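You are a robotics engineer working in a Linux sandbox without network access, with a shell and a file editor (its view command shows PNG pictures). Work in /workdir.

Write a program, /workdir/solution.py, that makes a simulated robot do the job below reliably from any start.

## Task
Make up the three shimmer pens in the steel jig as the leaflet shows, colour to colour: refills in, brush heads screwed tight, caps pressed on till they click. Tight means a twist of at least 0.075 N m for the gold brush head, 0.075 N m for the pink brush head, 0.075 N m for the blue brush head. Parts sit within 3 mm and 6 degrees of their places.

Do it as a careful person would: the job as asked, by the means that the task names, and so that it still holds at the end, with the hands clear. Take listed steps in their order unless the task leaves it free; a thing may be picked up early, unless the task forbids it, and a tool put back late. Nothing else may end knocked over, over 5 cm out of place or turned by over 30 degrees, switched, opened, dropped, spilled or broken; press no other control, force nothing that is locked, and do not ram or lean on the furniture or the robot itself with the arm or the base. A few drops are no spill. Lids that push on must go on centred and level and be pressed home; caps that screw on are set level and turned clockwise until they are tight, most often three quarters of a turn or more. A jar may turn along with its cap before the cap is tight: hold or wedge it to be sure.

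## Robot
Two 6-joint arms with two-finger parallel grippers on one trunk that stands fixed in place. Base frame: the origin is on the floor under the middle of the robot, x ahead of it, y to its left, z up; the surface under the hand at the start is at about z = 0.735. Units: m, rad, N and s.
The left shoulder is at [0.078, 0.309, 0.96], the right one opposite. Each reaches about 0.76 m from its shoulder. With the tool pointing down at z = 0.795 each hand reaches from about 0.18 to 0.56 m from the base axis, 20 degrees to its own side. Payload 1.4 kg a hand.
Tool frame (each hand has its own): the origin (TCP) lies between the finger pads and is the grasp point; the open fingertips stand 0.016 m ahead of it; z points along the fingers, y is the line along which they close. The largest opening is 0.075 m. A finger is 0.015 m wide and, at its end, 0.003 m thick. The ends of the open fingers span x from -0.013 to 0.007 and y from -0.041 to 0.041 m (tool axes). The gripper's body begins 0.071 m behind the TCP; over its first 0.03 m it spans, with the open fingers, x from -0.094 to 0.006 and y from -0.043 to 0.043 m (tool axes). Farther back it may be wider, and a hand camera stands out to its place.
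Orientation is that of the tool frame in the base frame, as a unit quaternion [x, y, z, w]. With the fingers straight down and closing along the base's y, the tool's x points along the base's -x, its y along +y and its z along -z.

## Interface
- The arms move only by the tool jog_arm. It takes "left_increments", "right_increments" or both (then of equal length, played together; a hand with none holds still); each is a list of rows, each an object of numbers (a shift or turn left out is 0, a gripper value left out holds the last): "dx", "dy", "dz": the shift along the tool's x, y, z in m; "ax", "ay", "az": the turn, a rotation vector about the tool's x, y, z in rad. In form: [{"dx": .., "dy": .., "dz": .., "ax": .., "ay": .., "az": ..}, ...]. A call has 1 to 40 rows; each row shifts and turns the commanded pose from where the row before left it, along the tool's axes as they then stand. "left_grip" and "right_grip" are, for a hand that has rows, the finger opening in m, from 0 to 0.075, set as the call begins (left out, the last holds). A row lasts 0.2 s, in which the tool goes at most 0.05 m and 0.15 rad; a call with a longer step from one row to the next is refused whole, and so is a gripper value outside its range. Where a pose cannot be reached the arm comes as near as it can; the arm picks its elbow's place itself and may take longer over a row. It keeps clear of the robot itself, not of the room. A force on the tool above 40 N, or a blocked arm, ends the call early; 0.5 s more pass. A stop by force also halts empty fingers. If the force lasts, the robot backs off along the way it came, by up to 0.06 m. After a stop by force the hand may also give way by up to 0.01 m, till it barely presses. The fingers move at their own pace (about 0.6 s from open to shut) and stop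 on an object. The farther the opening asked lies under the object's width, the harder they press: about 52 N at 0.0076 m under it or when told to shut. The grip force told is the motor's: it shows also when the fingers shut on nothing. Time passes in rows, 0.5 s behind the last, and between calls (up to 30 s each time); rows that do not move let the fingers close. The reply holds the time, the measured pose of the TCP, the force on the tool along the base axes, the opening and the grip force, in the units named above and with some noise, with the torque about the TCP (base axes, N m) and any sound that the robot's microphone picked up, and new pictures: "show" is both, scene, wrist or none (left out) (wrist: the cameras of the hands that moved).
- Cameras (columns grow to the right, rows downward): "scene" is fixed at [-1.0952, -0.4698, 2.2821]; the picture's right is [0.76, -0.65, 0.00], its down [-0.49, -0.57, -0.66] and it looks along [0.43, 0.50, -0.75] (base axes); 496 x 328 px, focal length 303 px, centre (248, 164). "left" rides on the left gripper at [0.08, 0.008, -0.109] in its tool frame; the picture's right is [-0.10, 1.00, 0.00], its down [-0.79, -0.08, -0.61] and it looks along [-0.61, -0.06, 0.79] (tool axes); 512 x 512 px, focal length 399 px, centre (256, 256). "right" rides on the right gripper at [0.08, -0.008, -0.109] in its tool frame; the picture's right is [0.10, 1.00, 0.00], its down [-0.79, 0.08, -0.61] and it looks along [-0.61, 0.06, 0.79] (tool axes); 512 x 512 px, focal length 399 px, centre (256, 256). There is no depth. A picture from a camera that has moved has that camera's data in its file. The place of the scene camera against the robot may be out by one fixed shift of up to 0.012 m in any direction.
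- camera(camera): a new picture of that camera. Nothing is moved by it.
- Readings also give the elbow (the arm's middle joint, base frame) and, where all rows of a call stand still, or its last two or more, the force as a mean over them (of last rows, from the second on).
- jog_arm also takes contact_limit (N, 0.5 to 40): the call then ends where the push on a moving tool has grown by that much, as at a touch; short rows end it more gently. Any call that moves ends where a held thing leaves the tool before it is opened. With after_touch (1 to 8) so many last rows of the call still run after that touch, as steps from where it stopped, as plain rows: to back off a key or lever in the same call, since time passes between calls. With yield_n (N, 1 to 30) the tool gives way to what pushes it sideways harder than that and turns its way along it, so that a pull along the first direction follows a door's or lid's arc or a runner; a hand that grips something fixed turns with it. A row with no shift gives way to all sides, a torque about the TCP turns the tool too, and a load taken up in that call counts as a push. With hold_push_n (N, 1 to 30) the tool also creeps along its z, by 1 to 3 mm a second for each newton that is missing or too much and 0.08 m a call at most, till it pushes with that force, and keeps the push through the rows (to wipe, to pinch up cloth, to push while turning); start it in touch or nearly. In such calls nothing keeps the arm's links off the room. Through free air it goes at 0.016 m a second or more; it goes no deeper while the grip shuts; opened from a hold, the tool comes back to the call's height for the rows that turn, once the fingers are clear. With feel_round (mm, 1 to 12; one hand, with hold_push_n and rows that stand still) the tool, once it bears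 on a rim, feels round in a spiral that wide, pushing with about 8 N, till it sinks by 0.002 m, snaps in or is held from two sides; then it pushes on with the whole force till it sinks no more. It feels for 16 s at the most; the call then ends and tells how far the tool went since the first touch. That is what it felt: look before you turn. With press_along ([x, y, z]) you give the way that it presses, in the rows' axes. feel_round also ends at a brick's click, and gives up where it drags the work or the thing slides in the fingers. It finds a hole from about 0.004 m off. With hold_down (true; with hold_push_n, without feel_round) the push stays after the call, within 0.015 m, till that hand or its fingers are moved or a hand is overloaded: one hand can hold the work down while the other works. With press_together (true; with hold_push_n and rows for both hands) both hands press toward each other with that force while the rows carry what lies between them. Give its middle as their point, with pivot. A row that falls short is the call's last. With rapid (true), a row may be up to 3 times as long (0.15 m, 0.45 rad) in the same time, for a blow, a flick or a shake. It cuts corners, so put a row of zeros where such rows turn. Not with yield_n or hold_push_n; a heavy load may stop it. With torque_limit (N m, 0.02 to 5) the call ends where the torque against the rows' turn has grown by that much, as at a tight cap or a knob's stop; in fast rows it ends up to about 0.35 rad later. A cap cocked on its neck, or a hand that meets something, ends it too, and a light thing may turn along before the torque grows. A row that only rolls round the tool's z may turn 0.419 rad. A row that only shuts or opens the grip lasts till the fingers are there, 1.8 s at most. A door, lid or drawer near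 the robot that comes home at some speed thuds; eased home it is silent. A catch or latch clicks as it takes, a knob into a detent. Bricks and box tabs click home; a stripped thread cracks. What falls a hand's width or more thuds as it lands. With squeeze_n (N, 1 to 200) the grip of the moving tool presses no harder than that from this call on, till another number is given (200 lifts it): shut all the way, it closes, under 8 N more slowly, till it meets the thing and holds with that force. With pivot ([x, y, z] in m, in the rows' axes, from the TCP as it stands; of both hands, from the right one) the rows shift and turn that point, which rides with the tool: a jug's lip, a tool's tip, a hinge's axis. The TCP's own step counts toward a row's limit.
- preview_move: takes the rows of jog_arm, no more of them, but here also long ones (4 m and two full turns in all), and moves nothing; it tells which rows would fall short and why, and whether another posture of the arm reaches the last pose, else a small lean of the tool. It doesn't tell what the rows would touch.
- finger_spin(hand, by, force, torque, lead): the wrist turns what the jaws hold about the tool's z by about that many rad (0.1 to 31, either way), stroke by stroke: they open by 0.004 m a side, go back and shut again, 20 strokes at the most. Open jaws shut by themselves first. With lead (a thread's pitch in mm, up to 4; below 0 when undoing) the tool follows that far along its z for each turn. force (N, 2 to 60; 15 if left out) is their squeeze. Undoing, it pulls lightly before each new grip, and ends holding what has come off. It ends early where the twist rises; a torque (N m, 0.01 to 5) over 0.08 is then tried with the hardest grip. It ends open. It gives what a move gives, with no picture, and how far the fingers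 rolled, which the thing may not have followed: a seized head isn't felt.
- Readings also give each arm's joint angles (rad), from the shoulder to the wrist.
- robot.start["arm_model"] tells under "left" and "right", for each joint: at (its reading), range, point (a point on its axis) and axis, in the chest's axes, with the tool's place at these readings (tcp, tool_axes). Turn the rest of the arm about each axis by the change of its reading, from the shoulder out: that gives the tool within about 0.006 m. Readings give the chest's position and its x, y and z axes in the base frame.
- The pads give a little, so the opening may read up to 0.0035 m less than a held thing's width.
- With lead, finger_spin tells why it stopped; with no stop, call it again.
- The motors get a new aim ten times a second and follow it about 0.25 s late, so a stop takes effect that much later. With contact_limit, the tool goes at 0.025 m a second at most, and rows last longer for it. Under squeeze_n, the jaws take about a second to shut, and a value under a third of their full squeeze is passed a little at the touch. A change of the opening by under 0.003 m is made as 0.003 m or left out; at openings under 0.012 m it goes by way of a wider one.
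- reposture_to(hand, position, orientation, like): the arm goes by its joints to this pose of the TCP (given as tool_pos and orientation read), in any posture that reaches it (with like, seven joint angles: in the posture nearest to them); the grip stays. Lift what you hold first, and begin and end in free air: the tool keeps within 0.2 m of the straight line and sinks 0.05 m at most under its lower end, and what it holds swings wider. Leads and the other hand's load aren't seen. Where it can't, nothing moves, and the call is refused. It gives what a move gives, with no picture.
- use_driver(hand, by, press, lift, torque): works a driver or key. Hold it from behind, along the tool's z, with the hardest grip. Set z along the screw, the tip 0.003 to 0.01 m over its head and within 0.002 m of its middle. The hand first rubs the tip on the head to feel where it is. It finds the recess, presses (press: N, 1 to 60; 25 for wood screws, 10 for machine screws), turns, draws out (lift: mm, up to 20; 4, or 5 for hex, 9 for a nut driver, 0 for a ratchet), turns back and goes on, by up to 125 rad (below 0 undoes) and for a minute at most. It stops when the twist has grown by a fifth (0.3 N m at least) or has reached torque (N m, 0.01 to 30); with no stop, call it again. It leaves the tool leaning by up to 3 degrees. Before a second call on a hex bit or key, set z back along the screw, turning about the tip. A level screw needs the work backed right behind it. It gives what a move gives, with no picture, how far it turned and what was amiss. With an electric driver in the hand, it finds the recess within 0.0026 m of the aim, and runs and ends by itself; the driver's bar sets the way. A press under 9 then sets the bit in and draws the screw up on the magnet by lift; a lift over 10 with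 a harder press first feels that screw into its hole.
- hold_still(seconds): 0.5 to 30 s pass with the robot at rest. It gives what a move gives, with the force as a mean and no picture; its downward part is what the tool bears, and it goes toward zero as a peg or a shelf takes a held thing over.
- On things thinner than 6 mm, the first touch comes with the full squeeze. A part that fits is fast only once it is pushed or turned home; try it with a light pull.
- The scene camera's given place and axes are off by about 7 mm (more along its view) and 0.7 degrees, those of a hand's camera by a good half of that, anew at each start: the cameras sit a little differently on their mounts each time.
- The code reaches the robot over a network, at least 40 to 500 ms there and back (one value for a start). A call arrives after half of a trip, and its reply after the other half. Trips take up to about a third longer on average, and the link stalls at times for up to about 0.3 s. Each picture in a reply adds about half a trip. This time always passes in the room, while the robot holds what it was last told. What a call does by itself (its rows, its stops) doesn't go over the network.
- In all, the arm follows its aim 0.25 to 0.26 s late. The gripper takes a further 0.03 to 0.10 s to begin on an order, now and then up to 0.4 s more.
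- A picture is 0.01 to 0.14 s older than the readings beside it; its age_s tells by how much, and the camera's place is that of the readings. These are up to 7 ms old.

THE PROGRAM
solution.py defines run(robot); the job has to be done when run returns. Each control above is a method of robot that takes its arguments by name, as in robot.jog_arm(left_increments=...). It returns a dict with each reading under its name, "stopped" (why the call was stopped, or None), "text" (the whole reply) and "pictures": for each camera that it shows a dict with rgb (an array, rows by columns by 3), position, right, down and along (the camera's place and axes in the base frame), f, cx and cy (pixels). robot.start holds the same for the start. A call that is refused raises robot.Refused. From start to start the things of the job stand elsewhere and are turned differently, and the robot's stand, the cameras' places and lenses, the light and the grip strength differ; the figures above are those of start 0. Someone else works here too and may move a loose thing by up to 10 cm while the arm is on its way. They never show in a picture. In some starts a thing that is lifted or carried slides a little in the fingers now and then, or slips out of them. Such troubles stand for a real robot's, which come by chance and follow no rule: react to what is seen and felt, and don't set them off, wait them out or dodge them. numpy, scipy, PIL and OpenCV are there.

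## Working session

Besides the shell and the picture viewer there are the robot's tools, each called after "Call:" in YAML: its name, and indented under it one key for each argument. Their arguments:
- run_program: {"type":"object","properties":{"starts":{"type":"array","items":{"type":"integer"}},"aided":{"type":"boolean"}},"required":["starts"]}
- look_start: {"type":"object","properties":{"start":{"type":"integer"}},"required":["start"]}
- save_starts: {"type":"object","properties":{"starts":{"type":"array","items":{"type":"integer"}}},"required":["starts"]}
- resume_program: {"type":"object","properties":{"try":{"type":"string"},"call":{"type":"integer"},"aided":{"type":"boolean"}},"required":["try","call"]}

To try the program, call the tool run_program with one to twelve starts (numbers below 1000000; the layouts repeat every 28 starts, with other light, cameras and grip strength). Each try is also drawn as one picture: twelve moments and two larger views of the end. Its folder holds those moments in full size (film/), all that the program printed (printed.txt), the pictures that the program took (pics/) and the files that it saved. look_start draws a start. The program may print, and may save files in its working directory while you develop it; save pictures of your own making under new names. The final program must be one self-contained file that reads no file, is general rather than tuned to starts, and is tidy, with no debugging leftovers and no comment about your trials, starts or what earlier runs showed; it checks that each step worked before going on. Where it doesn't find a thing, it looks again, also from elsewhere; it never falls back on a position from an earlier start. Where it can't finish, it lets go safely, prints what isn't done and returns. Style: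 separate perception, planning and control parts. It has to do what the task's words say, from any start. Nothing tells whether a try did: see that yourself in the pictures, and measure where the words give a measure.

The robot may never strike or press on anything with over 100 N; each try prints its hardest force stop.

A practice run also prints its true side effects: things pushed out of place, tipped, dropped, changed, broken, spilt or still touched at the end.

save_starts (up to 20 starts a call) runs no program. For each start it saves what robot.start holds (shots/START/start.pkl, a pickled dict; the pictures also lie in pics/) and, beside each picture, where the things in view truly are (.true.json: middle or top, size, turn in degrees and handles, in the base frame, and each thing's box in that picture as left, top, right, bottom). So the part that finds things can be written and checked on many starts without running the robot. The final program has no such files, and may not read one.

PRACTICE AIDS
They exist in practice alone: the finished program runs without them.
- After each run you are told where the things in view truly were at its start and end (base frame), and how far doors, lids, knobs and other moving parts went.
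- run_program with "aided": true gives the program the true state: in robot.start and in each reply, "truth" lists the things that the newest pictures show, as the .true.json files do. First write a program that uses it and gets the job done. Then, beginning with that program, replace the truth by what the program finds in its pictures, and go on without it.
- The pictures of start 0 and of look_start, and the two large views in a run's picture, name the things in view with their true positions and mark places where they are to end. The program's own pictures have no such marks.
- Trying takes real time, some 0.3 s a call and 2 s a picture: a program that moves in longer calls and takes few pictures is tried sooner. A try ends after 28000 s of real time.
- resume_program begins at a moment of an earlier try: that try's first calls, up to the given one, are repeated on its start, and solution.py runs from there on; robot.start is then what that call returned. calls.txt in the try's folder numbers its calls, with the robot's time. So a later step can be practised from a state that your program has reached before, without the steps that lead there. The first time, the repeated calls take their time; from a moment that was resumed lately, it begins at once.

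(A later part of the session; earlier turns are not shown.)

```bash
        """Join the coarse joint readings and the fine tool reading."""
        q = np.array(reply[self.side + "_joint angles"])[JOINTS]
        tool = pose(reply[self.side + "_tool_pos"], Rotation.from_quat(reply[self.side + "_orientation"]).as_matrix())
        weight = np.r_[[12.0] * 3, [1.0] * 3]
        jacobian = self.chain.jacobian(q) * weight[:, None]
        self.q = q + np.linalg.solve(jacobian.T @ jacobian + np.eye(6),
                                     jacobian.T @ (pose_gap(self.chain.forward(q), tool) * weight))
        self.opening = reply[self.side + "_gripper_width"]
        self.torque = np.array(reply[self.side + "_ft_torque"])

    @property
    def tool(self):
        return self.calibration.tool(self.q, self.aim - self.q)

    @property
    def holding(self):
        return self.load is not None and self.opening > self.load.kind.radius

    def sag_and_friction(self, q):
        """The lead at which the joints rest easy, and how much more makes them slide."""
        lever = self.chain.jacobian(q, Calibration.HAND_MIDDLE)[2]
        return self.SAG + self.SAG_BY_LEVER * lever, self.FRICTION + self.FRICTION_BY_LEVER * np.abs(lever)

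    def easy_aim(self, q):
        return q + self.sag_and_friction(q)[0]

    def push_lead(self, q, point, force):
        """The lead that makes a point of the tool push down so hard."""
        return -force * self.chain.jacobian(q, point)[2] / STIFFNESS

    def send(self, aims, opening=None, rests=0, **options):
        """Lead the joints' aim through a list of angles."""
        rows = []
        for last, aim in zip([self.aim] + aims, aims):
            gap = pose_gap(self.chain.forward(last), self.chain.forward(aim))
            count = int(max(np.linalg.norm(gap[:3]) / 0.035, np.linalg.norm(gap[3:]) / 0.11,
                            np.abs(aim - last).max() / 0.11)) + 1
            poses = [self.chain.forward(q) for q in np.linspace(last, aim, count + 1)]
            rows += [jog_row(A, B) for A, B in zip(poses, poses[1:])]
        rows += [{"dx": 0.0}] * rests
        if opening is not None:
            options[self.side + "_grip"] = float(opening)
        for first in range(0, len(rows), 40):
            stopped = self.rig.call("jog_arm", **{self.side + "_increments": rows[first:first + 40]}, **options)
            if stopped:
                self.take_aim()
                raise Trouble(f"the {self.side} arm was {stopped}")
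        self.aim = ([self.aim] + aims)[-1].copy()
        if self.load and not self.holding:
            raise Trouble(f"the {self.load} left the fingers")

    def take_aim(self):
        """Set the aim outright to where the arm stands; rows alone let it drift."""
        aim = np.clip(self.easy_aim(self.q), *self.chain.limits.T)
        tool = self.chain.forward(aim)
        if not self.rig.call("reposture_to", hand=self.side, position=tool[:3, 3].tolist(),
                             orientation=Rotation.from_matrix(tool[:3, :3]).as_quat().tolist(),
                             like=np.insert(aim, 2, 0.0).tolist()):
            self.aim = aim

    def relax(self):
        self.send([self.easy_aim(self.q)])

    def drive(self, path, opening=None, point=None, force=0.0):
        """Run through joint readings in one go, a point of the tool pushing down so hard."""
        def aim_at(q, way):
            sag, friction = self.sag_and_friction(q)
            return q + sag + way * friction * self.SLIDING + (self.push_lead(q, point, force) if force else 0.0)

        self.kick *= 0.5
        ways = np.clip(np.diff([self.q] + path, axis=0) / 0.004, -1, 1)
        self.send([aim_at(self.q, ways[0])] + [aim_at(q, way) for q, way in zip(path, ways)], opening)

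    def follow(self, path, opening=None):
        self.drive(path, opening)
        self.relax()

    def slide(self, tool, step=0.006):
        """Take the tool straight to a pose, so far in each row."""
        path = line(self, self.tool, tool, step)
        if path is None:
            raise Trouble(f"the {self.side} arm cannot go straight there")
        self.follow(path)

    def grip(self, opening, squeeze=20.0):
        self.send([], opening, rests=3, squeeze_n=float(squeeze))

    def nudge(self, gap, point, within):
        """Close a small gap at a point of the tool. A steady lead would make a joint stick and
        then jump, so each gets a short kick, whose strength is learnt from what the last ones did."""
        effect = self.chain.jacobian(self.q, point) * self.GAP_WEIGHT[:, None]
        step = fewest_turns(effect, gap * self.GAP_WEIGHT, self.KICK_SCATTER, within / 2)
        sag, friction = self.sag_and_friction(self.q)
        way, before, joints = np.sign(step).astype(int), self.q, np.arange(6)
        strength = self.KICK * friction + self.kick[way, joints] + 2.0 * np.minimum(np.abs(step), 0.012)
        self.send([before + sag + way * strength, before + sag])
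        short = way * (step - (self.q - before))
        self.kick[way, joints] += np.clip(1.3 * short, -0.3 * friction, 0.2 * friction)

    def settle(self, tool, point=(0, 0, 0), within=0.001, tries=6):
        """Bring a point of the tool to its place, as far as the readings tell."""
        for _ in range(tries):
            gap = pose_gap(self.tool @ pose(point), tool @ pose(point))
            miss = np.linalg.norm(gap * self.GAP_WEIGHT)
            if miss < within:
                break
            if miss > 0.005:
                self.slide(tool, 0.003)
            else:
                self.nudge(gap, point, within)

    def dipping(self, point, depth):
        """The shift of a point of the tool that sinks so deep by the shoulder alone."""
        way = self.chain.jacobian(self.q, point)[:3, 1]
        return way * depth / -way[2]

    def dip(self, point, depth):
        """Lower a point of the tool by the shoulder alone: the other joints stick, so its way is known."""
        turn = np.eye(6)[1] * depth / -self.chain.jacobian(self.q, point)[2, 1]
        sag, friction = self.sag_and_friction(self.q)
        start = self.q + sag + np.sign(turn) * friction
        self.send([start + turn * share for share in (0.2, 0.6, 1.0, 1.2)])
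        self.relax()


class Rig:
    """The robot with both arms, their cameras and its microphone."""

    def __init__(self, robot):
        self.robot = robot
        self.arms = [Arm(self, "left"), Arm(self, "right")]
        self.left, self.right = self.arms
        self.heard = []

    def other(self, arm):
        return self.right if arm is self.left else self.left

    def call(self, name, **arguments):
        """Make a move; gives why it was refused or stopped, or None."""
        try:
            reply = getattr(self.robot, name)(**arguments)
        except self.robot.Refused as refusal:
            trace('REFUSED', name, refusal)  # DEV
            return f"refused: {refusal}"
        self.reply = reply  # DEV
        for arm in self.arms:
            arm.read(reply)
        if reply.get("heard"):
            self.heard.append(str(reply["heard"]))
        return reply["stopped"]

    def picture(self, arm):
        return self.robot.camera(camera=arm.side)["pictures"][arm.side]

    def look(self, arm):
        """A new view from a hand. Where it shows the grid, the arm's model learns from it."""
        view = View(self.picture(arm), arm.tool @ arm.mount)
        tint = np.median(arm.tints, axis=0) if arm.tints else np.ones(3)
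        view.rgb /= tint
        found = locate_on_grid(view)
        if found:
            camera, doubt, colour = found
            seen = arm.calibration.learn(arm.q, arm.aim - arm.q, camera @ inv(arm.mount), doubt)
            if seen is not None:
                view.camera, view.on_grid = seen @ arm.mount, True
                if len(arm.tints) < 7:
                    arm.tints.append(tint * colour / MAT_RGB)
                    view.rgb *= tint / np.median(arm.tints, axis=0)
        view.hands = [solid for each in self.arms for solid in hand_solids(each.tool, each.opening)]
        return view
E
python3 - <<'E'
p='/workdir/dev/src/05_planning.py'; s=open(p).read()
s=s.replace('''def viewing_pose(''','''def fewest_turns(effect, gap, scatter, within):
    """Joint turns that close a gap, by as few joints as pays: each one that moves adds its scatter."""
    levers = np.linalg.norm(effect, axis=0)

    def trial(joints):
        turns = np.zeros(6)
        turns[joints] = np.linalg.lstsq(effect[:, joints], gap, rcond=None)[0]
        left = np.linalg.norm(gap - effect @ turns)
        return np.hypot(left, np.linalg.norm((levers * (scatter + 0.35 * np.abs(turns)))[joints])), left, joints, turns

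    cost, left, joints, turns = np.inf, np.inf, [], None
    while len(joints) < 6 and left > within:
        more = min((trial(joints + [joint]) for joint in range(6) if joint not in joints), key=lambda t: t[0])
        if more[0] > cost:
            break
        cost, left, joints, turns = more
    return turns


# ---- views ----

def viewing_pose(''')
open(p,'w').write(s)
E
cat > dev/src/08_bench.py <<'E'
# ======================================================================================
# Keeping track of the desk
# ======================================================================================

SIBLINGS = {BARREL: (BARREL, REFILL), REFILL: (BARREL, REFILL), HEAD: (HEAD, CAP), CAP: (HEAD, CAP)}


class Bench:
    """What is known of the desk, and the looking and moving that keeps it up to date."""
    # Views of one arm's half of the desk: ahead of and beside the jig, the turn and the slope.
    SWEEP = ((0.1, 0.17, 0.6, 50), (-0.1, 0.17, -0.6, 72), (0.02, 0.23, 0.0, 55),
             (-0.12, 0.36, -0.4, 72), (0.1, 0.35, -0.6, 50))
    # Views of the desk's middle: so far to the arm's own side, the turn and the slope.
    MIDDLE = ((0.13, 0.0, 60), (0.06, 0.3, 53), (0.0, -0.3, 47), (-0.04, 0.3, 42),
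              (0.2, 0.3, 55), (-0.1, 0.0, 40), (0.08, -0.4, 62), (0.0, 0.0, 55))

    def __init__(self, rig):
        self.rig = rig
        self.mat = Mat(np.array([0.2, -1.0]), np.array([0.76, 1.0]))
        self.jig = None
        self.parts = {}
        self.pens = {}
        self.joined = set()
        self.stands = [(box((0.25, 0.8), (-0.8, 0.8), (0.7, 0.85)), np.eye(4))]

    def things(self, *skip):
        return [part for part in [*self.parts.values(), *self.pens.values()] if part not in skip]

    def solids(self):
        leaflet = (BACKDROP, pose((self.mat.high[0] + 0.012, 0, MAT_Z)))
        return self.stands + [leaflet] + (self.jig.solids() if self.jig else [])

    def space(self, *skip, others=()):
        return Space(self.mat, self.things(*skip), self.solids(), others)

    def blockers(self, *skip):
        return self.solids() + [solid for part in self.things(*skip) for solid in part.solids()]

    def nearest_arms(self, place):
        return sorted(self.rig.arms, key=lambda arm: np.linalg.norm(place - arm.chain.points[0]))

    def join(self, kind, colour):
        """Count a part as one with its pen from now on."""
        part = self.parts.pop((kind, colour))
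        self.pens[colour] = Part(FITTINGS[kind].pen, colour, self.pens.get(colour, part).pose)
        self.joined.add((kind, colour))

    # ---- moving about ----

    def travel(self, arm, q, opening=None):
        other = self.rig.other(arm)
        space = self.space(others=[(other, other.q, other.opening)])
        stops = None if q is None else route(arm, arm.q, q, space, max(arm.opening, opening or 0), arm.load)
        if stops is None:
            raise Trouble(f"there is no clear way for the {arm.side} arm")
        arm.follow(stops, opening)
        arm.take_aim()

    def park(self, arm):
        q = np.r_[0.1 * np.sign(arm.chain.points[0, 1]), 0.1, 1.6, 1.2, arm.chain.rest[4], 0.0]
        if np.abs(arm.q - q).max() > 0.1:
            self.travel(arm, q)

    def look_at(self, arm, points, turn=0.0, slope=55 * DEG, distance=0.32):
        """A view of some points, turned so far from the arm's own bearing: a list of one or none."""
        other = self.rig.other(arm)
        bearing = azimuth(np.atleast_2d(points).mean(axis=0) - arm.chain.points[0]) + turn
        q = plan_view(arm, points, self.space(others=[(other, other.q, other.opening)]), about(bearing), slope, distance)
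        if q is None:
            return []
        self.travel(arm, q, OPEN)
        return [self.rig.look(arm)]

    def watch(self, arm, points, tools, skip):
        """Bring the other hand's camera to where it sees these points across this hand's own view."""
        eye = self.rig.other(arm)
        readings = [q for q in map(arm.calibration.joints, tools) if q is not None] + [arm.q]
        space = self.space(others=[(arm, q, STYLES[arm.load.kind].opening) for q in readings])
        hiding = hand_solids(tools[0], arm.opening) + [solid for part in self.things(skip) for solid in part.solids()]
        self.travel(eye, plan_view(eye, points, space, across(azimuth(tools[0][:3, 1]) - np.pi / 2),
                                   35 * DEG, 0.22, hiding), OPEN)

    # ---- finding things ----

    def learn_mount(self, arm):
        """Find how the camera sits on the hand, from the fingers that it sees."""
        side = np.sign(arm.chain.points[0, 1])
        for y, slope in ((0.15, 60), (0.05, 50), (0.25, 68)):
            self.travel(arm, plan_view(arm, (0.52, y * side, MAT_Z), self.space(), about(-0.3 * side), slope * DEG, 0.33))
            shots = []
            for opening in (0.035, OPEN):
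                arm.grip(opening)
                shots.append((self.rig.picture(arm), arm.opening))
            mount, support = fit_mount(shots, arm.mount)
            trace('mount', arm.side, support)  # DEV
            if support > 0.6:
                arm.mount = mount
                return
        raise Trouble(f"the {arm.side} camera does not show its fingers clearly")

    def look_for_jig(self, arm):
        """The jig as one arm's camera finds it, and the views taken for that."""
        side, views = np.sign(arm.chain.points[0, 1]), []
        for count, (y, turn, slope) in enumerate(self.MIDDLE, 1):
            views += [view for view in self.look_at(arm, (0.52, y * side, MAT_Z), turn * side, slope * DEG) if view.on_grid]
            jig = find_jig(views) if count >= 4 and len(views) >= 2 else None
            if jig:
                return jig, views
        raise Trouble("the jig is not to be seen")

    def sweep(self, arm, shift=0.0):
        side, centre = np.sign(arm.chain.points[0, 1]), self.jig.pose[:3, 3]
        return [view for x, y, turn, slope in self.SWEEP
                for view in self.look_at(arm, centre + (x, y * side, -JIG_HEIGHT), (turn + shift) * side, slope * DEG)]

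    def note(self, views, kinds, colour, around=None):
        """Look for the loose ones among these parts in some views, and record what is found."""
        kinds = [kind for kind in kinds if (kind, colour) not in self.joined]
        known = [part for part in self.things() if part.colour != colour or part.kind not in kinds]
        found = find_parts(views, kinds, colour, self.mat, [part for part in known if part.colour == colour],
                           self.jig.solids(), around)
        for part in found:
            self.parts = {key: other for key, other in self.parts.items() if other in known or not overlap(part, other)}
        self.parts.update({(part.kind, colour): part for part in found})
        return {part.kind: part for part in found}

    def survey(self):
        """Calibrate both arms on one and the same grid, and find the jig, the mat and the parts."""
        halves = []
        for arm in self.rig.arms:
            self.learn_mount(arm)
            jig, views = self.look_for_jig(arm)
            if halves:
                cells = np.round((self.jig.pose - jig.pose)[:3, 3] / GRID_PITCH) * GRID_PITCH
                arm.calibration.move_world(cells)
                for view in views:
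                    view.move(cells)
                trace('jig', cells, (self.jig.pose - jig.pose)[:3, 3] * 1e3)  # DEV
            else:
                self.jig = jig
            halves.append(views + self.sweep(arm))
            self.park(arm)
        self.mat = find_mat(halves[0] + halves[1])
        for kinds, order in (((BARREL, REFILL), halves), ((HEAD, CAP), halves[::-1])):
            for colour, views in itertools.product(COLOURS, order):
                missing = [kind for kind in kinds if (kind, colour) not in self.parts]
                if missing:
                    self.note(views, missing, colour)
        self.stands = [(STAND, pose(part.at(0))) for part in self.things() if part.upright and part.kind in SIBLINGS[BARREL]]

    def find(self, kind, colour, place):
        """Look closely for a part where it should be, where its like is, round about, and all over."""
        others = [part.middle for (other, hue), part in self.parts.items()
                  if hue == colour and other is not kind and other in SIBLINGS[kind]]
        spots = [] if place is None else [(place, 0.04), (place, 0.15)]
        for spot, radius in spots + [(spot, 0.04) for spot in others]:
            arm = self.nearest_arms(spot)[0]
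            self.park(self.rig.other(arm))
            views = [view for turn in (0.55, -0.55) for view in self.look_at(arm, spot, turn, 55 * DEG, 0.19 + radius)]
            part = self.note(views, SIBLINGS[kind], colour, (spot, radius)).get(kind) if views else None
            for v in views: shot(v, 'find', [part] if part else [], spot if radius < 0.1 else None)  # DEV
            if part:
                return part if radius < 0.1 else self.find_again(part)
        for shift, arm in itertools.product((0.0, 0.4), self.nearest_arms(self.jig.pose[:3, 3] if place is None else place)):
            self.park(self.rig.other(arm))
            views = self.sweep(arm, shift) + self.look_for_jig(arm)[1]
            part = self.note(views, SIBLINGS[kind], colour).get(kind)
            if part:
                return self.find_again(part)
        self.parts.pop((kind, colour), None)
        raise Trouble(f"the {colour} {kind.name} is not to be seen")

    def find_again(self, part):
        """Make sure of a part that was seen from afar."""
        arm = self.nearest_arms(part.middle)[0]
        self.park(self.rig.other(arm))
        views = [view for turn in (0.5, -0.5) for view in self.look_at(arm, part.middle, turn, 55 * DEG, 0.23)]
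        near = self.note(views, SIBLINGS[part.kind], part.colour, (part.middle, 0.04)).get(part.kind) if views else None
        for v in views: shot(v, 'again', [near] if near else [], part.middle)  # DEV
        if near is None:
            raise Trouble(f"the {part} is not where it seemed to be")
        return near

    def find_jig_again(self, arm):
        """See where the jig stands now; its pens have gone with it."""
        jig = self.look_for_jig(arm)[0]
        by = jig.socket(COLOURS[0]) @ inv(self.jig.socket(COLOURS[0]))
        for pen in self.pens.values():
            pen.pose = by @ pen.pose
        self.jig = jig
E
rm dev/src/08_job.py
cat > dev/src/09_job.py <<'E'
# ======================================================================================
# The job
# ======================================================================================

class PenMoved(Trouble):
    """The jig, or the pen in it, is not where it was."""


class Job:
    """The leaflet's steps, each checked and tried again if need be."""
    TRIES = 5
    SCREW_SQUEEZE, TIGHT_TWIST, MOST_STROKES = 16.0, 0.11, 30
    PRESS_FORCES = (5, 9, 12, 14, 16, 18, 20, 22)

    def __init__(self, rig):
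        self.rig, self.bench = rig, Bench(rig)
        self.places = {}
        self.troubles = {}

    def run(self):
        bench = self.bench
        bench.survey()
        mark(self, 'survey')  # DEV
        self.steps()

    def steps(self):
        bench, before = self.bench, None
        for kind in FITTINGS:
            supply = np.mean([part.middle for part in bench.things() if part.kind is kind] or [np.zeros(3)], axis=0)
            farthest_first = sorted(COLOURS, key=lambda colour: -np.linalg.norm(bench.jig.socket(colour)[:3, 3] - supply))
            for colour in 2 * farthest_first:
                if (kind, colour) not in bench.joined and (before is None or (before, colour) in bench.joined):
                    self.fit(kind, colour)
                    mark(self, f'{kind.name[-4:].strip()}_{colour}')  # DEV
            before = kind

    def fit(self, kind, colour):
        """Join one part to its pen, taking up from wherever a failed try left it."""
        bench = self.bench
        for attempt in range(self.TRIES):
            try:
                arm = self.holder()
                if arm is None and not self.sits_on_pen(kind, colour):
                    arm = self.fetch(kind, colour, look_first=attempt > 0)
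                if arm is not None:
                    self.seat(arm)
                if kind is HEAD:
                    self.screw(colour)
                if kind is CAP:
                    self.press(colour)
                bench.join(kind, colour)
                return
            except Trouble as trouble:
                trace('TROUBLE', kind.name, colour, trouble)  # DEV
                self.troubles[kind, colour] = str(trouble)
                self.recover(trouble)
        self.put_away()

    def holder(self):
        return next((arm for arm in self.rig.arms if arm.holding), None)

    def pen_point(self, colour, height):
        pen = self.bench.pens.get(colour)
        return apply(pen.pose if pen else self.bench.jig.socket(colour), height * Z)

    def sits_on_pen(self, kind, colour):
        """Whether a part that was last known to be on its way to the pen turns out to sit there."""
        bench, rest = self.bench, self.pen_point(colour, FITTINGS[kind].rest)
        place = self.places.get((kind, colour))
        if place is None or np.linalg.norm((place - rest)[:2]) > 0.015:
            return False
        arm = bench.nearest_arms(rest)[0]
        bench.park(self.rig.other(arm))
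        views = [view for turn in (0.5, -0.5) for view in bench.look_at(arm, rest + 0.7 * kind.length * Z, turn, 35 * DEG, 0.22)]
        return self.check_rest(kind, colour, views)

    # ---- taking and laying down ----

    def planner(self, arm, part):
        bench = self.bench
        return Fetching(arm, part, bench.jig.socket(part.colour), bench.space(part), bench.space(part, bench.pens.get(part.colour)))

    def fetch(self, kind, colour, look_first):
        """Get a part into one of the hands, in a grip that can seat it; gives that arm."""
        bench = self.bench
        for _ in range(4):
            part = bench.parts.get((kind, colour))
            if look_first or part is None or not part.upright:
                part = bench.find(kind, colour, part.middle if part else self.places.get((kind, colour)))
            self.places[kind, colour] = part.middle
            planners = [self.planner(arm, part) for arm in bench.nearest_arms(part.middle)]
            for planner in planners:
                cost, hold = planner.direct(part)
                if cost < np.inf:
                    trace('direct', part, planner.arm.side, part.middle * 1e3, part.axis, 'cost %.2f lean %.0f' % (cost, hold.lean / DEG))  # DEV
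                    self.take(planner.arm, part, hold)
                    return planner.arm
            for planner in planners:
                plan = planner.relay()
                if plan:
                    trace('relay', part, planner.arm.side, part.middle * 1e3, part.axis, 'cost %.2f open %.3f' % (plan[0].cost, plan[0].opening), plan[0].load.moved(plan[1]).middle * 1e3)  # DEV
                    self.take(planner.arm, part, plan[0])
                    self.lay(planner.arm, plan[1], plan[0].opening)
                    break
            else:
                raise Trouble(f"no hand can take the {part} where it is")
            look_first = True
        raise Trouble(f"the {colour} {kind.name} will not lie so that it can be taken")

    def take(self, arm, part, hold):
        bench = self.bench
        bench.park(self.rig.other(arm))
        bench.travel(arm, reach(arm, hold.tool @ pose(-APPROACH * Z), 0.0), hold.opening)
        views = [self.rig.look(arm)]
        fit = fit_part(part, views, resting_spread(part, 0.003, 0.05), bench.blockers(part), (12, 7, 4, 2.5, 2))
        seen = Part(part.kind, part.colour, fit.pose)
        trace(' pre', views[0].on_grid, 'support %.2f presence %.2f' % (fit.support, presence(views, seen)), pose_gap(part.pose, fit.pose) * 1e3)  # DEV
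        shot(views[0], 'pre', [seen], part.middle)  # DEV
        if fit.support < 0.3 or presence(views, seen) < 0.3 or np.linalg.norm(seen.middle - part.middle) > 0.008:
            raise Trouble(f"the {part} is no longer where it was")
        tool = pose(apply(fit.pose @ inv(part.pose), hold.tool[:3, 3]), hold.tool[:3, :3])
        arm.slide(shifted(tool, 0.002 * Z), 0.005)
        arm.settle(tool)
        trace(' settled', pose_gap(arm.tool, tool) * 1e3)  # DEV
        arm.grip(0.0)
        trace(' width', arm.opening)  # DEV
        if not 1.4 * part.kind.radius < arm.opening < hold.opening - 0.004:
            arm.grip(hold.opening)
            raise Trouble(f"the fingers missed the {part}")
        del bench.parts[part.kind, part.colour]
        arm.load = Part(part.kind, part.colour, hold.load.pose)
        arm.slide(shifted(arm.tool, hold.lift * Z), 0.005)

    def let_go(self, arm, opening):
        """Open the fingers and draw them back; gives the part as it was left."""
        part, arm.load = arm.load.moved(arm.tool), None
        self.bench.parts[part.kind, part.colour], self.places[part.kind, part.colour] = part, part.middle
        arm.grip(opening)
        arm.slide(arm.tool @ pose(-APPROACH * Z))
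        return part

    def lay(self, arm, tool, opening):
        self.bench.travel(arm, reach(arm, shifted(tool, 0.025 * Z), 0.0))
        arm.slide(shifted(tool, 0.003 * Z), 0.004)
        arm.settle(tool)
        self.let_go(arm, opening)

    def put_away(self):
        """Lay whatever a hand still holds on the mat."""
        arm = self.holder()
        if arm is not None:
            self.bench.park(self.rig.other(arm))
            opening = min(OPEN, arm.opening + 0.018)
            tool = self.planner(arm, arm.load.moved(arm.tool)).laying(arm.load, opening)
            if tool is None:
                raise Trouble(f"there is no room to lay the {arm.load} down")
            self.lay(arm, tool, opening)

    # ---- bringing a part to its pen ----

    def refit_pen(self, colour, views, hiding):
        """Follow a pen as it rocks in its socket, and set views that missed the grid by it."""
        bench = self.bench
        pen = bench.pens.get(colour)
        hiding = bench.blockers(pen) + hiding

        def fit_in(some, shift, tilt, reaches):
            if pen is None:
                solids = [solid for solid in hiding if solid[0] is not JIG_BLOCK]
                return fit_jig(bench.jig, some, [shift, shift, 0.0002, 0.001, 0.001, tilt / 10], solids, reaches)
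            return fit_part(pen, some, free_spread(pen, shift, shift / 2, tilt), hiding, reaches, pen.at(0.01))

        placed = [view for view in views if view.on_grid] or views[-1:]
        fit = fit_in(placed, 0.0006, 0.025, (8, 4, 2.5, 2))
        note = ['%.2f' % fit.support]  # DEV
        if fit.support < 0.25:
            for v in views: shot(v, 'pen?', [pen] if pen else [], self.pen_point(colour, 0.05))  # DEV
            raise PenMoved(f"the place of the {colour} pen is not as it was")
        (pen or bench.jig).pose = fit.pose
        for view in views:
            if view not in placed:
                own = fit_in([view], 0.002, 0.002, (9, 5, 2.5, 2))
                note.append(('%.2f' % own.support, (fit.pose - own.pose)[:3, 3] * 1e3))  # DEV
                if own.support > 0.3:
                    view.move((fit.pose - own.pose)[:3, 3])
        self.note = note  # DEV

    def sight(self, arm, search=False):
        """See with both cameras where a held part and its pen are; gives the part."""
        bench, views = self.bench, [self.rig.look(arm), self.rig.look(self.rig.other(arm))]
        part = arm.load.moved(arm.tool)
        self.refit_pen(part.colour, views, part.solids())

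        def fit_from(start):
            return fit_part(Part(part.kind, part.colour, start), views, free_spread(part, 0.002, 0.002, 0.04), bench.blockers())

        fit = fit_from(part.pose)
        if search or fit.support < 0.35:
            other = fit_from(find_in_hand(views, part, arm.tool))
            fit = other if other.count > 1.15 * fit.count else fit
        trace('  sight pen', self.note, 'part %.2f' % fit.support, fit.count, pose_gap(part.pose, fit.pose) * 1e3)  # DEV
        part.pose = fit.pose
        if search or fit.support < 0.25: [shot(v, 'sight', [part] + [p for p in [bench.pens.get(part.colour)] if p], part.at(0.005)) for v in views]  # DEV
        if fit.support < 0.25 and fit.count < 40:
            raise Trouble(f"the {part} is not to be made out in the fingers")
        if search and part.kind is CAP: trace('  band', band_evidence(views, part))  # DEV
        arm.load = part.moved(inv(arm.tool))
        if search and part.kind is CAP and band_evidence(views, part) < -0.15:
            arm.load.pose = arm.load.pose @ pose(CAP.length * Z, rot(np.pi * Y))
            raise Trouble(f"the {part} is the wrong way up")
        return part

    def seat(self, arm):
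        """Carry a held part to its pen, lead it in or on, and let it go there."""
        bench, kind, colour = self.bench, arm.load.kind, arm.load.colour
        fitting, pen = FITTINGS[kind], bench.pens.get(colour)
        top = fitting.mouths[0][0]

        def tool_at(height):
            return pose(self.pen_point(colour, height), axes) @ inv(arm.load.pose)

        for first in (True, False):
            cost, axes = plan_placing(arm, bench.space(pen), arm.load, bench.jig.socket(colour))
            if cost == np.inf:
                self.put_away()
                raise Trouble(f"the {colour} {kind.name} cannot be seated as it is held")
            if first:
                bench.park(self.rig.other(arm))
            if first or np.linalg.norm(pose_gap(arm.tool, tool_at(top + OVERHEAD))[3:]) > 0.2:
                bench.travel(arm, reach(arm, tool_at(top + OVERHEAD), 0.0))
                bench.watch(arm, [self.pen_point(colour, top + rise) for rise in (0.002, 0.02)],
                            [tool_at(top), tool_at(fitting.rest) @ pose(-0.02 * Z)], pen)
                self.sight(arm, search=True)
        for mouth, tolerance in fitting.mouths:
            self.enter(arm, axes, mouth, tolerance)
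        for _ in range(3):
            arm.slide(tool_at(fitting.release), 0.002)
            short = (arm.load.moved(arm.tool).at(0) - self.pen_point(colour, max(fitting.release, fitting.rest)))[2]
            trace('  lowered, short by %.1f' % (short * 1e3))  # DEV
            if short < 0.005:
                break
        else:
            raise Trouble(f"the {colour} {kind.name} will not go down")
        self.let_go(arm, STYLES[kind].opening)
        if not self.check_rest(kind, colour, [self.rig.look(arm), self.rig.look(self.rig.other(arm))]):
            raise Trouble(f"the {colour} {kind.name} does not sit in its place")

    def enter(self, arm, axes, mouth, tolerance):
        """Line a held part up just over a mouth and dip it in."""
        colour = arm.load.colour
        for _ in range(4):
            foot = arm.load.pose[:3, 3]
            hover = pose(self.pen_point(colour, mouth) - arm.dipping(foot, 0.003), axes) @ inv(arm.load.pose)
            arm.slide(hover, 0.002)
            arm.settle(hover, foot, max(tolerance, 0.0008))
            for _ in range(8):
                part, foot = self.sight(arm), arm.load.pose[:3, 3]
                height = (part.at(0) - self.pen_point(colour, mouth))[2]
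                goal = pose(self.pen_point(colour, mouth) - arm.dipping(foot, np.clip(height, 0.0015, 0.004)), axes)
                gap = pose_gap(part.pose, goal)
                gap[3:] *= ramp(np.abs(gap[3:]), 0.015, 0.05)
                trace('   gap', gap * 1e3, 'height %.1f' % (height * 1e3))  # DEV
                if np.linalg.norm(gap[:2]) < tolerance and abs(gap[2]) < 0.0012 and np.abs(gap[3:]).max() < 0.07:
                    break
                if np.linalg.norm(gap[:3]) > 0.0025:
                    arm.settle(goal @ inv(arm.load.pose), foot, 0.0008)
                else:
                    arm.nudge(gap, foot, 0.8 * tolerance)
            for _ in range(2):
                height = (arm.load.moved(arm.tool).at(0) - self.pen_point(colour, mouth))[2]
                if height > -0.0025:
                    arm.dip(foot, height + 0.004)
            miss = self.sight(arm).at(0) - self.pen_point(colour, mouth)
            trace('   dipped', miss * 1e3)  # DEV
            if miss[2] < -0.002 and np.linalg.norm(miss[:2]) < tolerance + 0.003:
                return
            trace('   MISSED')  # DEV
            arm.slide(shifted(arm.tool, (0.004 - min(miss[2], 0)) * Z), 0.002)
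        raise Trouble(f"the {arm.load} does not find its way in")

    def check_rest(self, kind, colour, views):
        """Whether the views show a part on its pen or in its socket; if so, it is recorded there."""
        bench, fitting = self.bench, FITTINGS[kind]
        bench.parts.pop((kind, colour), None)
        base = bench.pens[colour].pose if colour in bench.pens else bench.jig.socket(colour)
        part = Part(kind, colour, base @ pose(fitting.rest * Z))
        self.refit_pen(colour, views, part.solids() if kind is not REFILL else [])
        part.pose = shifted(part.pose, self.pen_point(colour, fitting.rest) - part.at(0))
        fit = fit_part(part, views, free_spread(part, 0.0006, 0.003, 0.02), bench.blockers(), (9, 5, 2.5, 2))
        part.pose = fit.pose
        miss = part.at(0) - self.pen_point(colour, fitting.rest)
        trace(' rest', self.note, '%.2f' % fit.support, fit.count, miss * 1e3, part.axis)  # DEV
        for v in views: shot(v, 'rest', [part], part.at(0.7 * kind.length))  # DEV
        sits = fit.support > 0.3 and fit.count > 12 and np.linalg.norm(miss[:2]) < 0.003 and part.axis[2] > 0.99
        if sits and fitting.home - fitting.rest - 0.002 < miss[2] < (0.002 if fitting.rest == fitting.home else 0.005):
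            bench.parts[kind, colour] = part
            return True
        return False

    # ---- screwing and pressing ----

    def come_round(self, part, height, plan):
        """Bring open fingers round a part that sits on its pen; gives the arm, its way and the point between them."""
        bench = self.bench
        space = bench.space(part, bench.pens[part.colour])
        cost, way, arm = min(((*plan(arm, space, part.at(height)), arm) for arm in self.rig.arms), key=lambda option: option[0])
        if way is None:
            raise Trouble(f"no hand can work on the {part}")
        trace(' work', arm.side, 'lean %.0f sweep %.0f' % (way.lean / DEG, (way.first - way.last) / DEG))  # DEV
        bench.park(self.rig.other(arm))
        bench.travel(arm, reach(arm, way.tool(part.at(height)) @ pose(-APPROACH * Z), 0.0), way.OPENING)
        point = self.height_on_pen(arm, part, height)[0]
        arm.slide(way.tool(point), 0.005)
        return arm, way, point

    def height_on_pen(self, arm, part, height):
        """Look at a part on its pen; gives a point so high on it, and its own height over the socket's floor."""
        bench, views = self.bench, [self.rig.look(arm)]
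        pen = bench.pens[part.colour]
        own = (part.at(0) - pen.at(0))[2]
        self.refit_pen(part.colour, views, [])
        part.pose = pen.pose @ pose(own * Z)
        fit = fit_part(part, views, free_spread(part, 0.0005, 0.003, 0.01), bench.blockers(part), (12, 7, 4, 2.5, 2))
        part.pose = fit.pose
        trace(' on pen', views[0].on_grid, self.note, '%.2f' % fit.support, 'height %.1f' % ((part.at(0) - pen.at(0))[2] * 1e3))  # DEV
        shot(views[0], 'on pen', [part, pen], part.at(0.01))  # DEV
        if fit.support < 0.25:
            raise Trouble(f"the {part} is no longer on its pen")
        return part.at(height), (part.at(0) - pen.at(0))[2]

    def close_round(self, arm, way, point, part, squeeze):
        arm.settle(way.tool(point), way.DEPTH * Z)
        arm.grip(0.0, squeeze)
        if abs(arm.opening - 2 * part.kind.radius) > 0.004:
            raise Trouble(f"the fingers did not close round the {part}")

    def stroke(self, arm, way, point, force):
        """Turn the hand clockwise about a pen; gives the mean torque against it."""
        torques, count = [], int((way.first - way.last) / (9 * DEG)) + 1
        for shares in np.linspace(0, 1, 3 * count + 1)[1:].reshape(3, count):
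            arm.drive(self.arc(arm, way, point, shares), point=way.DEPTH * Z, force=force)
            torques.append(arm.torque[2])
        arm.relax()
        return np.mean(torques)

    @staticmethod
    def arc(arm, way, point, shares):
        path = [reach(arm, way.tool(point, share), 0.0) for share in shares]
        if any(q is None for q in path):
            raise Trouble(f"the {arm.side} arm cannot turn about the pen")
        return path

    def screw(self, colour):
        """Turn a head stroke by stroke till the fingers slip on it with well over the twist that is asked."""
        head, fitting = self.bench.parts[HEAD, colour], FITTINGS[HEAD]
        arm, way, point = self.come_round(head, 0.012, plan_strokes)
        idle, tight, turned = self.stroke(arm, way, point, 0.0), 0, 0.0
        for _ in range(self.MOST_STROKES):
            arm.follow(self.arc(arm, way, point, np.linspace(1, 0, 16)[1:]))
            arm.take_aim()
            self.close_round(arm, way, point, head, self.SCREW_SQUEEZE + max(0.0, turned - 15))
            twist = self.stroke(arm, way, point, 2.0) - idle
            arm.grip(way.OPENING)
            tight, turned = (tight + 1) * (twist > self.TIGHT_TWIST), turned + way.first - way.last
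            trace('  stroke idle %.2f twist %.2f turned %.0f' % (idle, twist, turned / DEG))  # DEV
            if tight == 2:
                break
        arm.slide(arm.tool @ pose(-APPROACH * Z))
        head.pose = shifted(head.pose, self.pen_point(colour, fitting.home + 0.001) - head.at(0))
        if self.height_on_pen(arm, head, 0.0)[1] > fitting.home + 0.002 or tight < 2:
            raise Trouble(f"the {head} is not screwed down tight")

    def press(self, colour):
        """Push a cap down, harder and harder, till it is heard to click."""
        cap = self.bench.parts[CAP, colour]
        arm, way, point = self.come_round(cap, 0.028, plan_press)
        self.close_round(arm, way, point, cap, 30.0)
        self.rig.heard.clear()
        q, clicked = arm.q, False
        for force in self.PRESS_FORCES:
            arm.send([arm.easy_aim(q) + arm.push_lead(q, way.DEPTH * Z, force)], rests=2)
            clicked = any("snap" in sound or "click" in sound for sound in self.rig.heard)
            if clicked:
                break
        trace('  pressed', force, self.rig.reply[arm.side + '_ft_force'], self.rig.heard)  # DEV
        arm.relax()
        arm.grip(way.OPENING)
        arm.slide(arm.tool @ pose(-APPROACH * Z))
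        if self.height_on_pen(arm, cap, 0.0)[1] > FITTINGS[CAP].home + 0.0025 or not clicked:
            raise Trouble(f"the {cap} did not click")

    # ---- when something has gone wrong ----

    def draw_back(self, arm):
        """Get a hand away from what it was at: a load straight up, empty fingers open and backward."""
        if arm.holding:
            load = arm.load.moved(arm.tool)
            top = self.pen_point(load.colour, FITTINGS[load.kind].mouths[0][0] + OVERHEAD)
            near = np.linalg.norm((load.at(0) - top)[:2]) < 0.03
            rise = (top - load.at(0))[2] if near else MAT_Z + 0.04 - load.balls()[:, 2].min()
            if rise > 0.003:
                arm.slide(shifted(arm.tool, rise * Z), 0.003)
            return
        if arm.load:
            self.places[arm.load.kind, arm.load.colour] = np.r_[arm.load.moved(arm.tool).middle[:2], MAT_Z + 0.01]
            arm.load = None
        if arm.opening < 0.03:
            arm.grip(0.035)
        if self.bench.space().hand_gap(arm.tool, arm.opening) < 0.012:
            arm.slide(arm.tool @ pose(-APPROACH * Z))

    def recover(self, trouble):
        try:
            for arm in self.rig.arms:
                self.draw_back(arm)
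            if isinstance(trouble, PenMoved):
                free = self.rig.other(self.holder()) if self.holder() else self.rig.left
                self.bench.park(self.rig.other(free))
                self.bench.find_jig_again(free)
        except Trouble as more:
            print(f"While backing off: {more}.")

    def finish(self):
        """Let go safely, take the hands clear, and say what is not done."""
        actions = [functools.partial(self.draw_back, arm) for arm in self.rig.arms] + [self.put_away]
        for action in actions + [functools.partial(self.bench.park, arm) for arm in 2 * self.rig.arms]:
            try:
                action()
            except Trouble as trouble:
                print(f"While clearing up: {trouble}.")
        undone = [(kind, colour) for colour in COLOURS for kind in FITTINGS if (kind, colour) not in self.bench.joined]
        for kind, colour in undone:
            print(f"Not done: the {colour} {kind.name} ({self.troubles.get((kind, colour), 'not reached')}).")
        if not undone:
            print("All three pens are made up: refills in, heads tight, caps clicked.")


def run(robot):
    job = Job(Rig(robot))
    try:
        job.run()
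    except Trouble as trouble:
        print(f"Cannot go on: {trouble}.")
    finally:
        job.finish()
E
cat > dev/build.sh <<'E'
#!/bin/bash
# build.sh [--final] [experiment.py ...]
cd /workdir
python3 - "$@" <<'P'
import sys,glob
final='--final' in sys.argv
parts=[open(f).read().strip('\n') for f in sorted(glob.glob('dev/src/*.py'))]
src='\n\n\n'.join(parts)+'\n'
clean=''.join(l for l in src.splitlines(True) if not l.rstrip().endswith('# DEV'))
open('dev/lib.py','w').write(src+'\ndef trace(*a): pass\ndef shot(*a): pass\ndef mark(*a): pass\n')
open('dev/clean.py','w').write(clean)
open('solution.py','w').write(clean if final else '\n\n\n'.join([src]+[open(f).read() for f in sys.argv[1:]]))
P
python3 -m py_compile solution.py dev/clean.py
E
cat > dev/x0.py <<'E'
import pickle, time, traceback, sys, types
np.set_printoptions(precision=2,suppress=True,linewidth=190)
KINDS={k.name:k for k in (BARREL,REFILL,HEAD,CAP)}; KINDS.update({'pen'+k.name:f.pen for k,f in FITTINGS.items()})
ROBOT=[None]; T0=time.time(); LOGF=open('trace.txt','w',buffering=1)
class Counted:
    def __init__(s,robot,n=0): s._r=robot; s.n=n; s.start=robot.start; s.Refused=robot.Refused; s.truth={}; s.t=0; ROBOT[0]=s
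    def __getattr__(s,name):
        f=getattr(s._r,name)
        def g(**k):
            s.n+=1; r=f(**k); s.t=r.get('time_s',s.t)
            if r.get('heard') or r.get('stopped'): trace('!!',name,r.get('heard'),r.get('stopped'))
            if r.get('truth'): s.truth={t['name']:t for t in r['truth']} if isinstance(r['truth'],list) else r['truth']
            return r
        return g
def trace(*a): print('%4d %4.0f'%(ROBOT[0].n,ROBOT[0].t),*a,file=LOGF)
def _reg():
    m=types.ModuleType(Bench.__module__); m.__dict__.update(globals()); sys.modules[Bench.__module__]=m
class _P(pickle.Pickler):
    def persistent_id(s,o):
        if isinstance(o,Kind): return ('kind',[n for n,k in KINDS.items() if k is o][0])
        if isinstance(o,Counted): return ('robot',)
def mark(job,name):
    _reg(); reply=job.rig.reply; job.rig.reply=None
    _P(open(f'state_{name}.pkl','wb')).dump((job,ROBOT[0].n)); job.rig.reply=reply
    trace('CHECKPOINT',name,'wall %.0f cpu %.0f'%(time.time()-T0,time.process_time()))
def undump(robot,path):
    _reg(); c=Counted(robot)
    class U(pickle.Unpickler):
        def persistent_load(s,p): return KINDS[p[1]] if p[0]=='kind' else c
    job,c.n=U(open(path,'rb')).load(); job.rig.reply=robot.start
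    return job
SN=[0]
def shot(view,name,parts=(),centre=None):
    scale=1.0 if centre is None else float(np.clip(np.linalg.norm(view.eye-centre)/0.1,1,3)); size=400
    im=cv2.resize(np.clip(view.rgb[...,::-1],0,255).astype('u1'),None,fx=scale,fy=scale,interpolation=cv2.INTER_CUBIC)
    for part in parts:
        for p,w in part.solids():
            cv2.polylines(im,[cv2.convexHull(((view.project(apply(w,p.points))*scale-0.5)*8).astype('i4'))],True,(0,0,255),1,cv2.LINE_AA,3)
    im=cv2.resize(im,(size,size)) if centre is None else cv2.getRectSubPix(im,(size,size),tuple(map(float,view.project(np.asarray(centre))*scale)))
    if (view.camera[:3,1]@Z)>0: im=im[::-1,::-1].copy()
    SN[0]+=1; cv2.putText(im,'%s @%d'%(name,ROBOT[0].n),(4,36),0,0.6,(0,255,255),2); cv2.imwrite('snap%04d_%03d.jpg'%(ROBOT[0].n,SN[0]),im)
_run=run
def run(robot):
    try: _run(Counted(robot))
    except BaseException: trace('CRASH',traceback.format_exc()); raise
    finally: trace('END wall %.0f cpu %.0f'%(time.time()-T0,time.process_time()))
E
dev/build.sh dev/x0.py; python3 -m pyflakes solution.py 2>/dev/null | head; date
```

```text
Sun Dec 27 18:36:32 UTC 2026
```

Call:
run_program:
  starts: [3,1]

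```text
start 3: the program ran to its end; ended at 2083 s after 1419 calls; force stops 0; side effects: none; picture: runs/030_start3/film.png
truly, at the start (base frame, m): gold pen barrel middle [0.47, 0.25, 0.783], turned -90.0 degrees; pink shimmer refill middle [0.57, 0.305, 0.783], turned -90.0 degrees; blue pen barrel middle [0.47, 0.305, 0.783], turned -90.0 degrees; gold pen cap middle [0.517, -0.144, 0.752], turned -41.0 degrees; blue brush head middle [0.371, -0.249, 0.746], turned -121.0 degrees; blue t-shirt middle [0.391, -0.706, 0.765], its own corners (two of the hem, then the upper outer ends) [[0.359, -0.718, 0.744], [0.385, -0.725, 0.736], [0.449, -0.793, 0.736], [0.364, -0.607, 0.737]], the middle of its top edge [0.435, -0.69, 0.737], 21% lying open
truly, at the end (base frame, m): blue pen barrel middle [0.505, -0.03, 0.791], turned -154.0 degrees; gold brush head middle [0.502, 0.081, 0.859], turned -159.0 degrees; gold pen cap middle [0.515, -0.146, 0.751], turned -123.0 degrees; pink brush head middle [0.505, 0.03, 0.856], turned 166.0 degrees; pink pen cap middle [0.505, 0.03, 0.87], turned -164.0 degrees; blue brush head middle [0.505, -0.03, 0.856], turned -139.0 degrees; blue pen cap middle [0.505, -0.03, 0.87], turned -133.0 degrees; steel pen jig middle [0.505, 0.03, 0.756], turned -90.0 degrees; green project board middle [0.555, 0.03, 0.749], turned -90.0 degrees; blue t-shirt middle [0.391, -0.706, 0.765], its own corners (two of the hem, then the upper outer ends) [[0.359, -0.718, 0.744], [0.385, -0.725, 0.736], [0.449, -0.793, 0.736], [0.364, -0.607, 0.737]], the middle of its top edge [0.435, -0.69, 0.737], 21% lying open
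Not done: the gold brush head (no hand can take the gold brush head where it is).
Not done: the gold cap (not reached).

start 1: the program ran to its end; ended at 3531 s after 2571 calls; force stops 0; side effects: none; picture: runs/030_start1/film.png
truly, at the start (base frame, m): gold pen barrel middle [0.47, 0.2, 0.783], turned -90.0 degrees; gold shimmer refill middle [0.57, 0.145, 0.783], turned -90.0 degrees; pink pen barrel middle [0.47, 0.145, 0.783], turned -90.0 degrees; blue pen barrel middle [0.47, 0.255, 0.783], turned -90.0 degrees; gold brush head middle [0.538, -0.283, 0.752], turned -138.0 degrees; gold pen cap middle [0.578, -0.289, 0.752], turned 150.0 degrees; pink brush head middle [0.318, -0.143, 0.743], turned -45.0 degrees; pink pen cap middle [0.597, -0.438, 0.746], turned -99.0 degrees; blue brush head middle [0.41, -0.264, 0.752], turned -161.0 degrees; blue pen cap middle [0.627, -0.261, 0.752], turned -143.0 degrees; steel pen jig middle [0.505, -0.02, 0.756], turned -90.0 degrees; green project board middle [0.555, -0.02, 0.749], turned -90.0 degrees
truly, at the end (base frame, m): blue pen barrel middle [0.505, -0.08, 0.791], turned -153.0 degrees; gold brush head middle [0.535, -0.282, 0.751], turned 151.0 degrees; gold pen cap middle [0.575, -0.29, 0.751], turned -170.0 degrees; pink brush head middle [0.505, -0.02, 0.856], turned -143.0 degrees; pink pen cap middle [0.505, -0.02, 0.87], turned -103.0 degrees; blue brush head middle [0.409, -0.262, 0.752], turned 116.0 degrees; blue pen cap middle [0.627, -0.263, 0.752], turned -79.0 degrees; steel pen jig middle [0.505, -0.02, 0.756], turned -90.0 degrees; green project board middle [0.555, -0.02, 0.749], turned -90.0 degrees
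Not done: the gold brush head (no hand can take the gold brush head where it is).
Not done: the gold cap (not reached).
Not done: the blue refill (the blue refill is not where it seemed to be).
Not done: the blue brush head (not reached).
Not done: the blue cap (not reached).
```

```bash
cd /workdir && wc -l dev/src/* && ls runs | tail -20
```

```text
   141 dev/src/01_geometry.py
   181 dev/src/02_things.py
   175 dev/src/03_kinematics.py
   546 dev/src/04_perception.py
   371 dev/src/05_planning.py
   207 dev/src/07_control.py
   190 dev/src/08_bench.py
   445 dev/src/09_job.py
  2256 total
019_start16
019_start19
019_start22
019_start25
019_start27
019_start3
019_start6
020_start1
021_start1
021_start3
022_start3
023_start3
024_start3
025_start3
026_start3
027_start3
028_start3
029_start3
030_start1
030_start3
```

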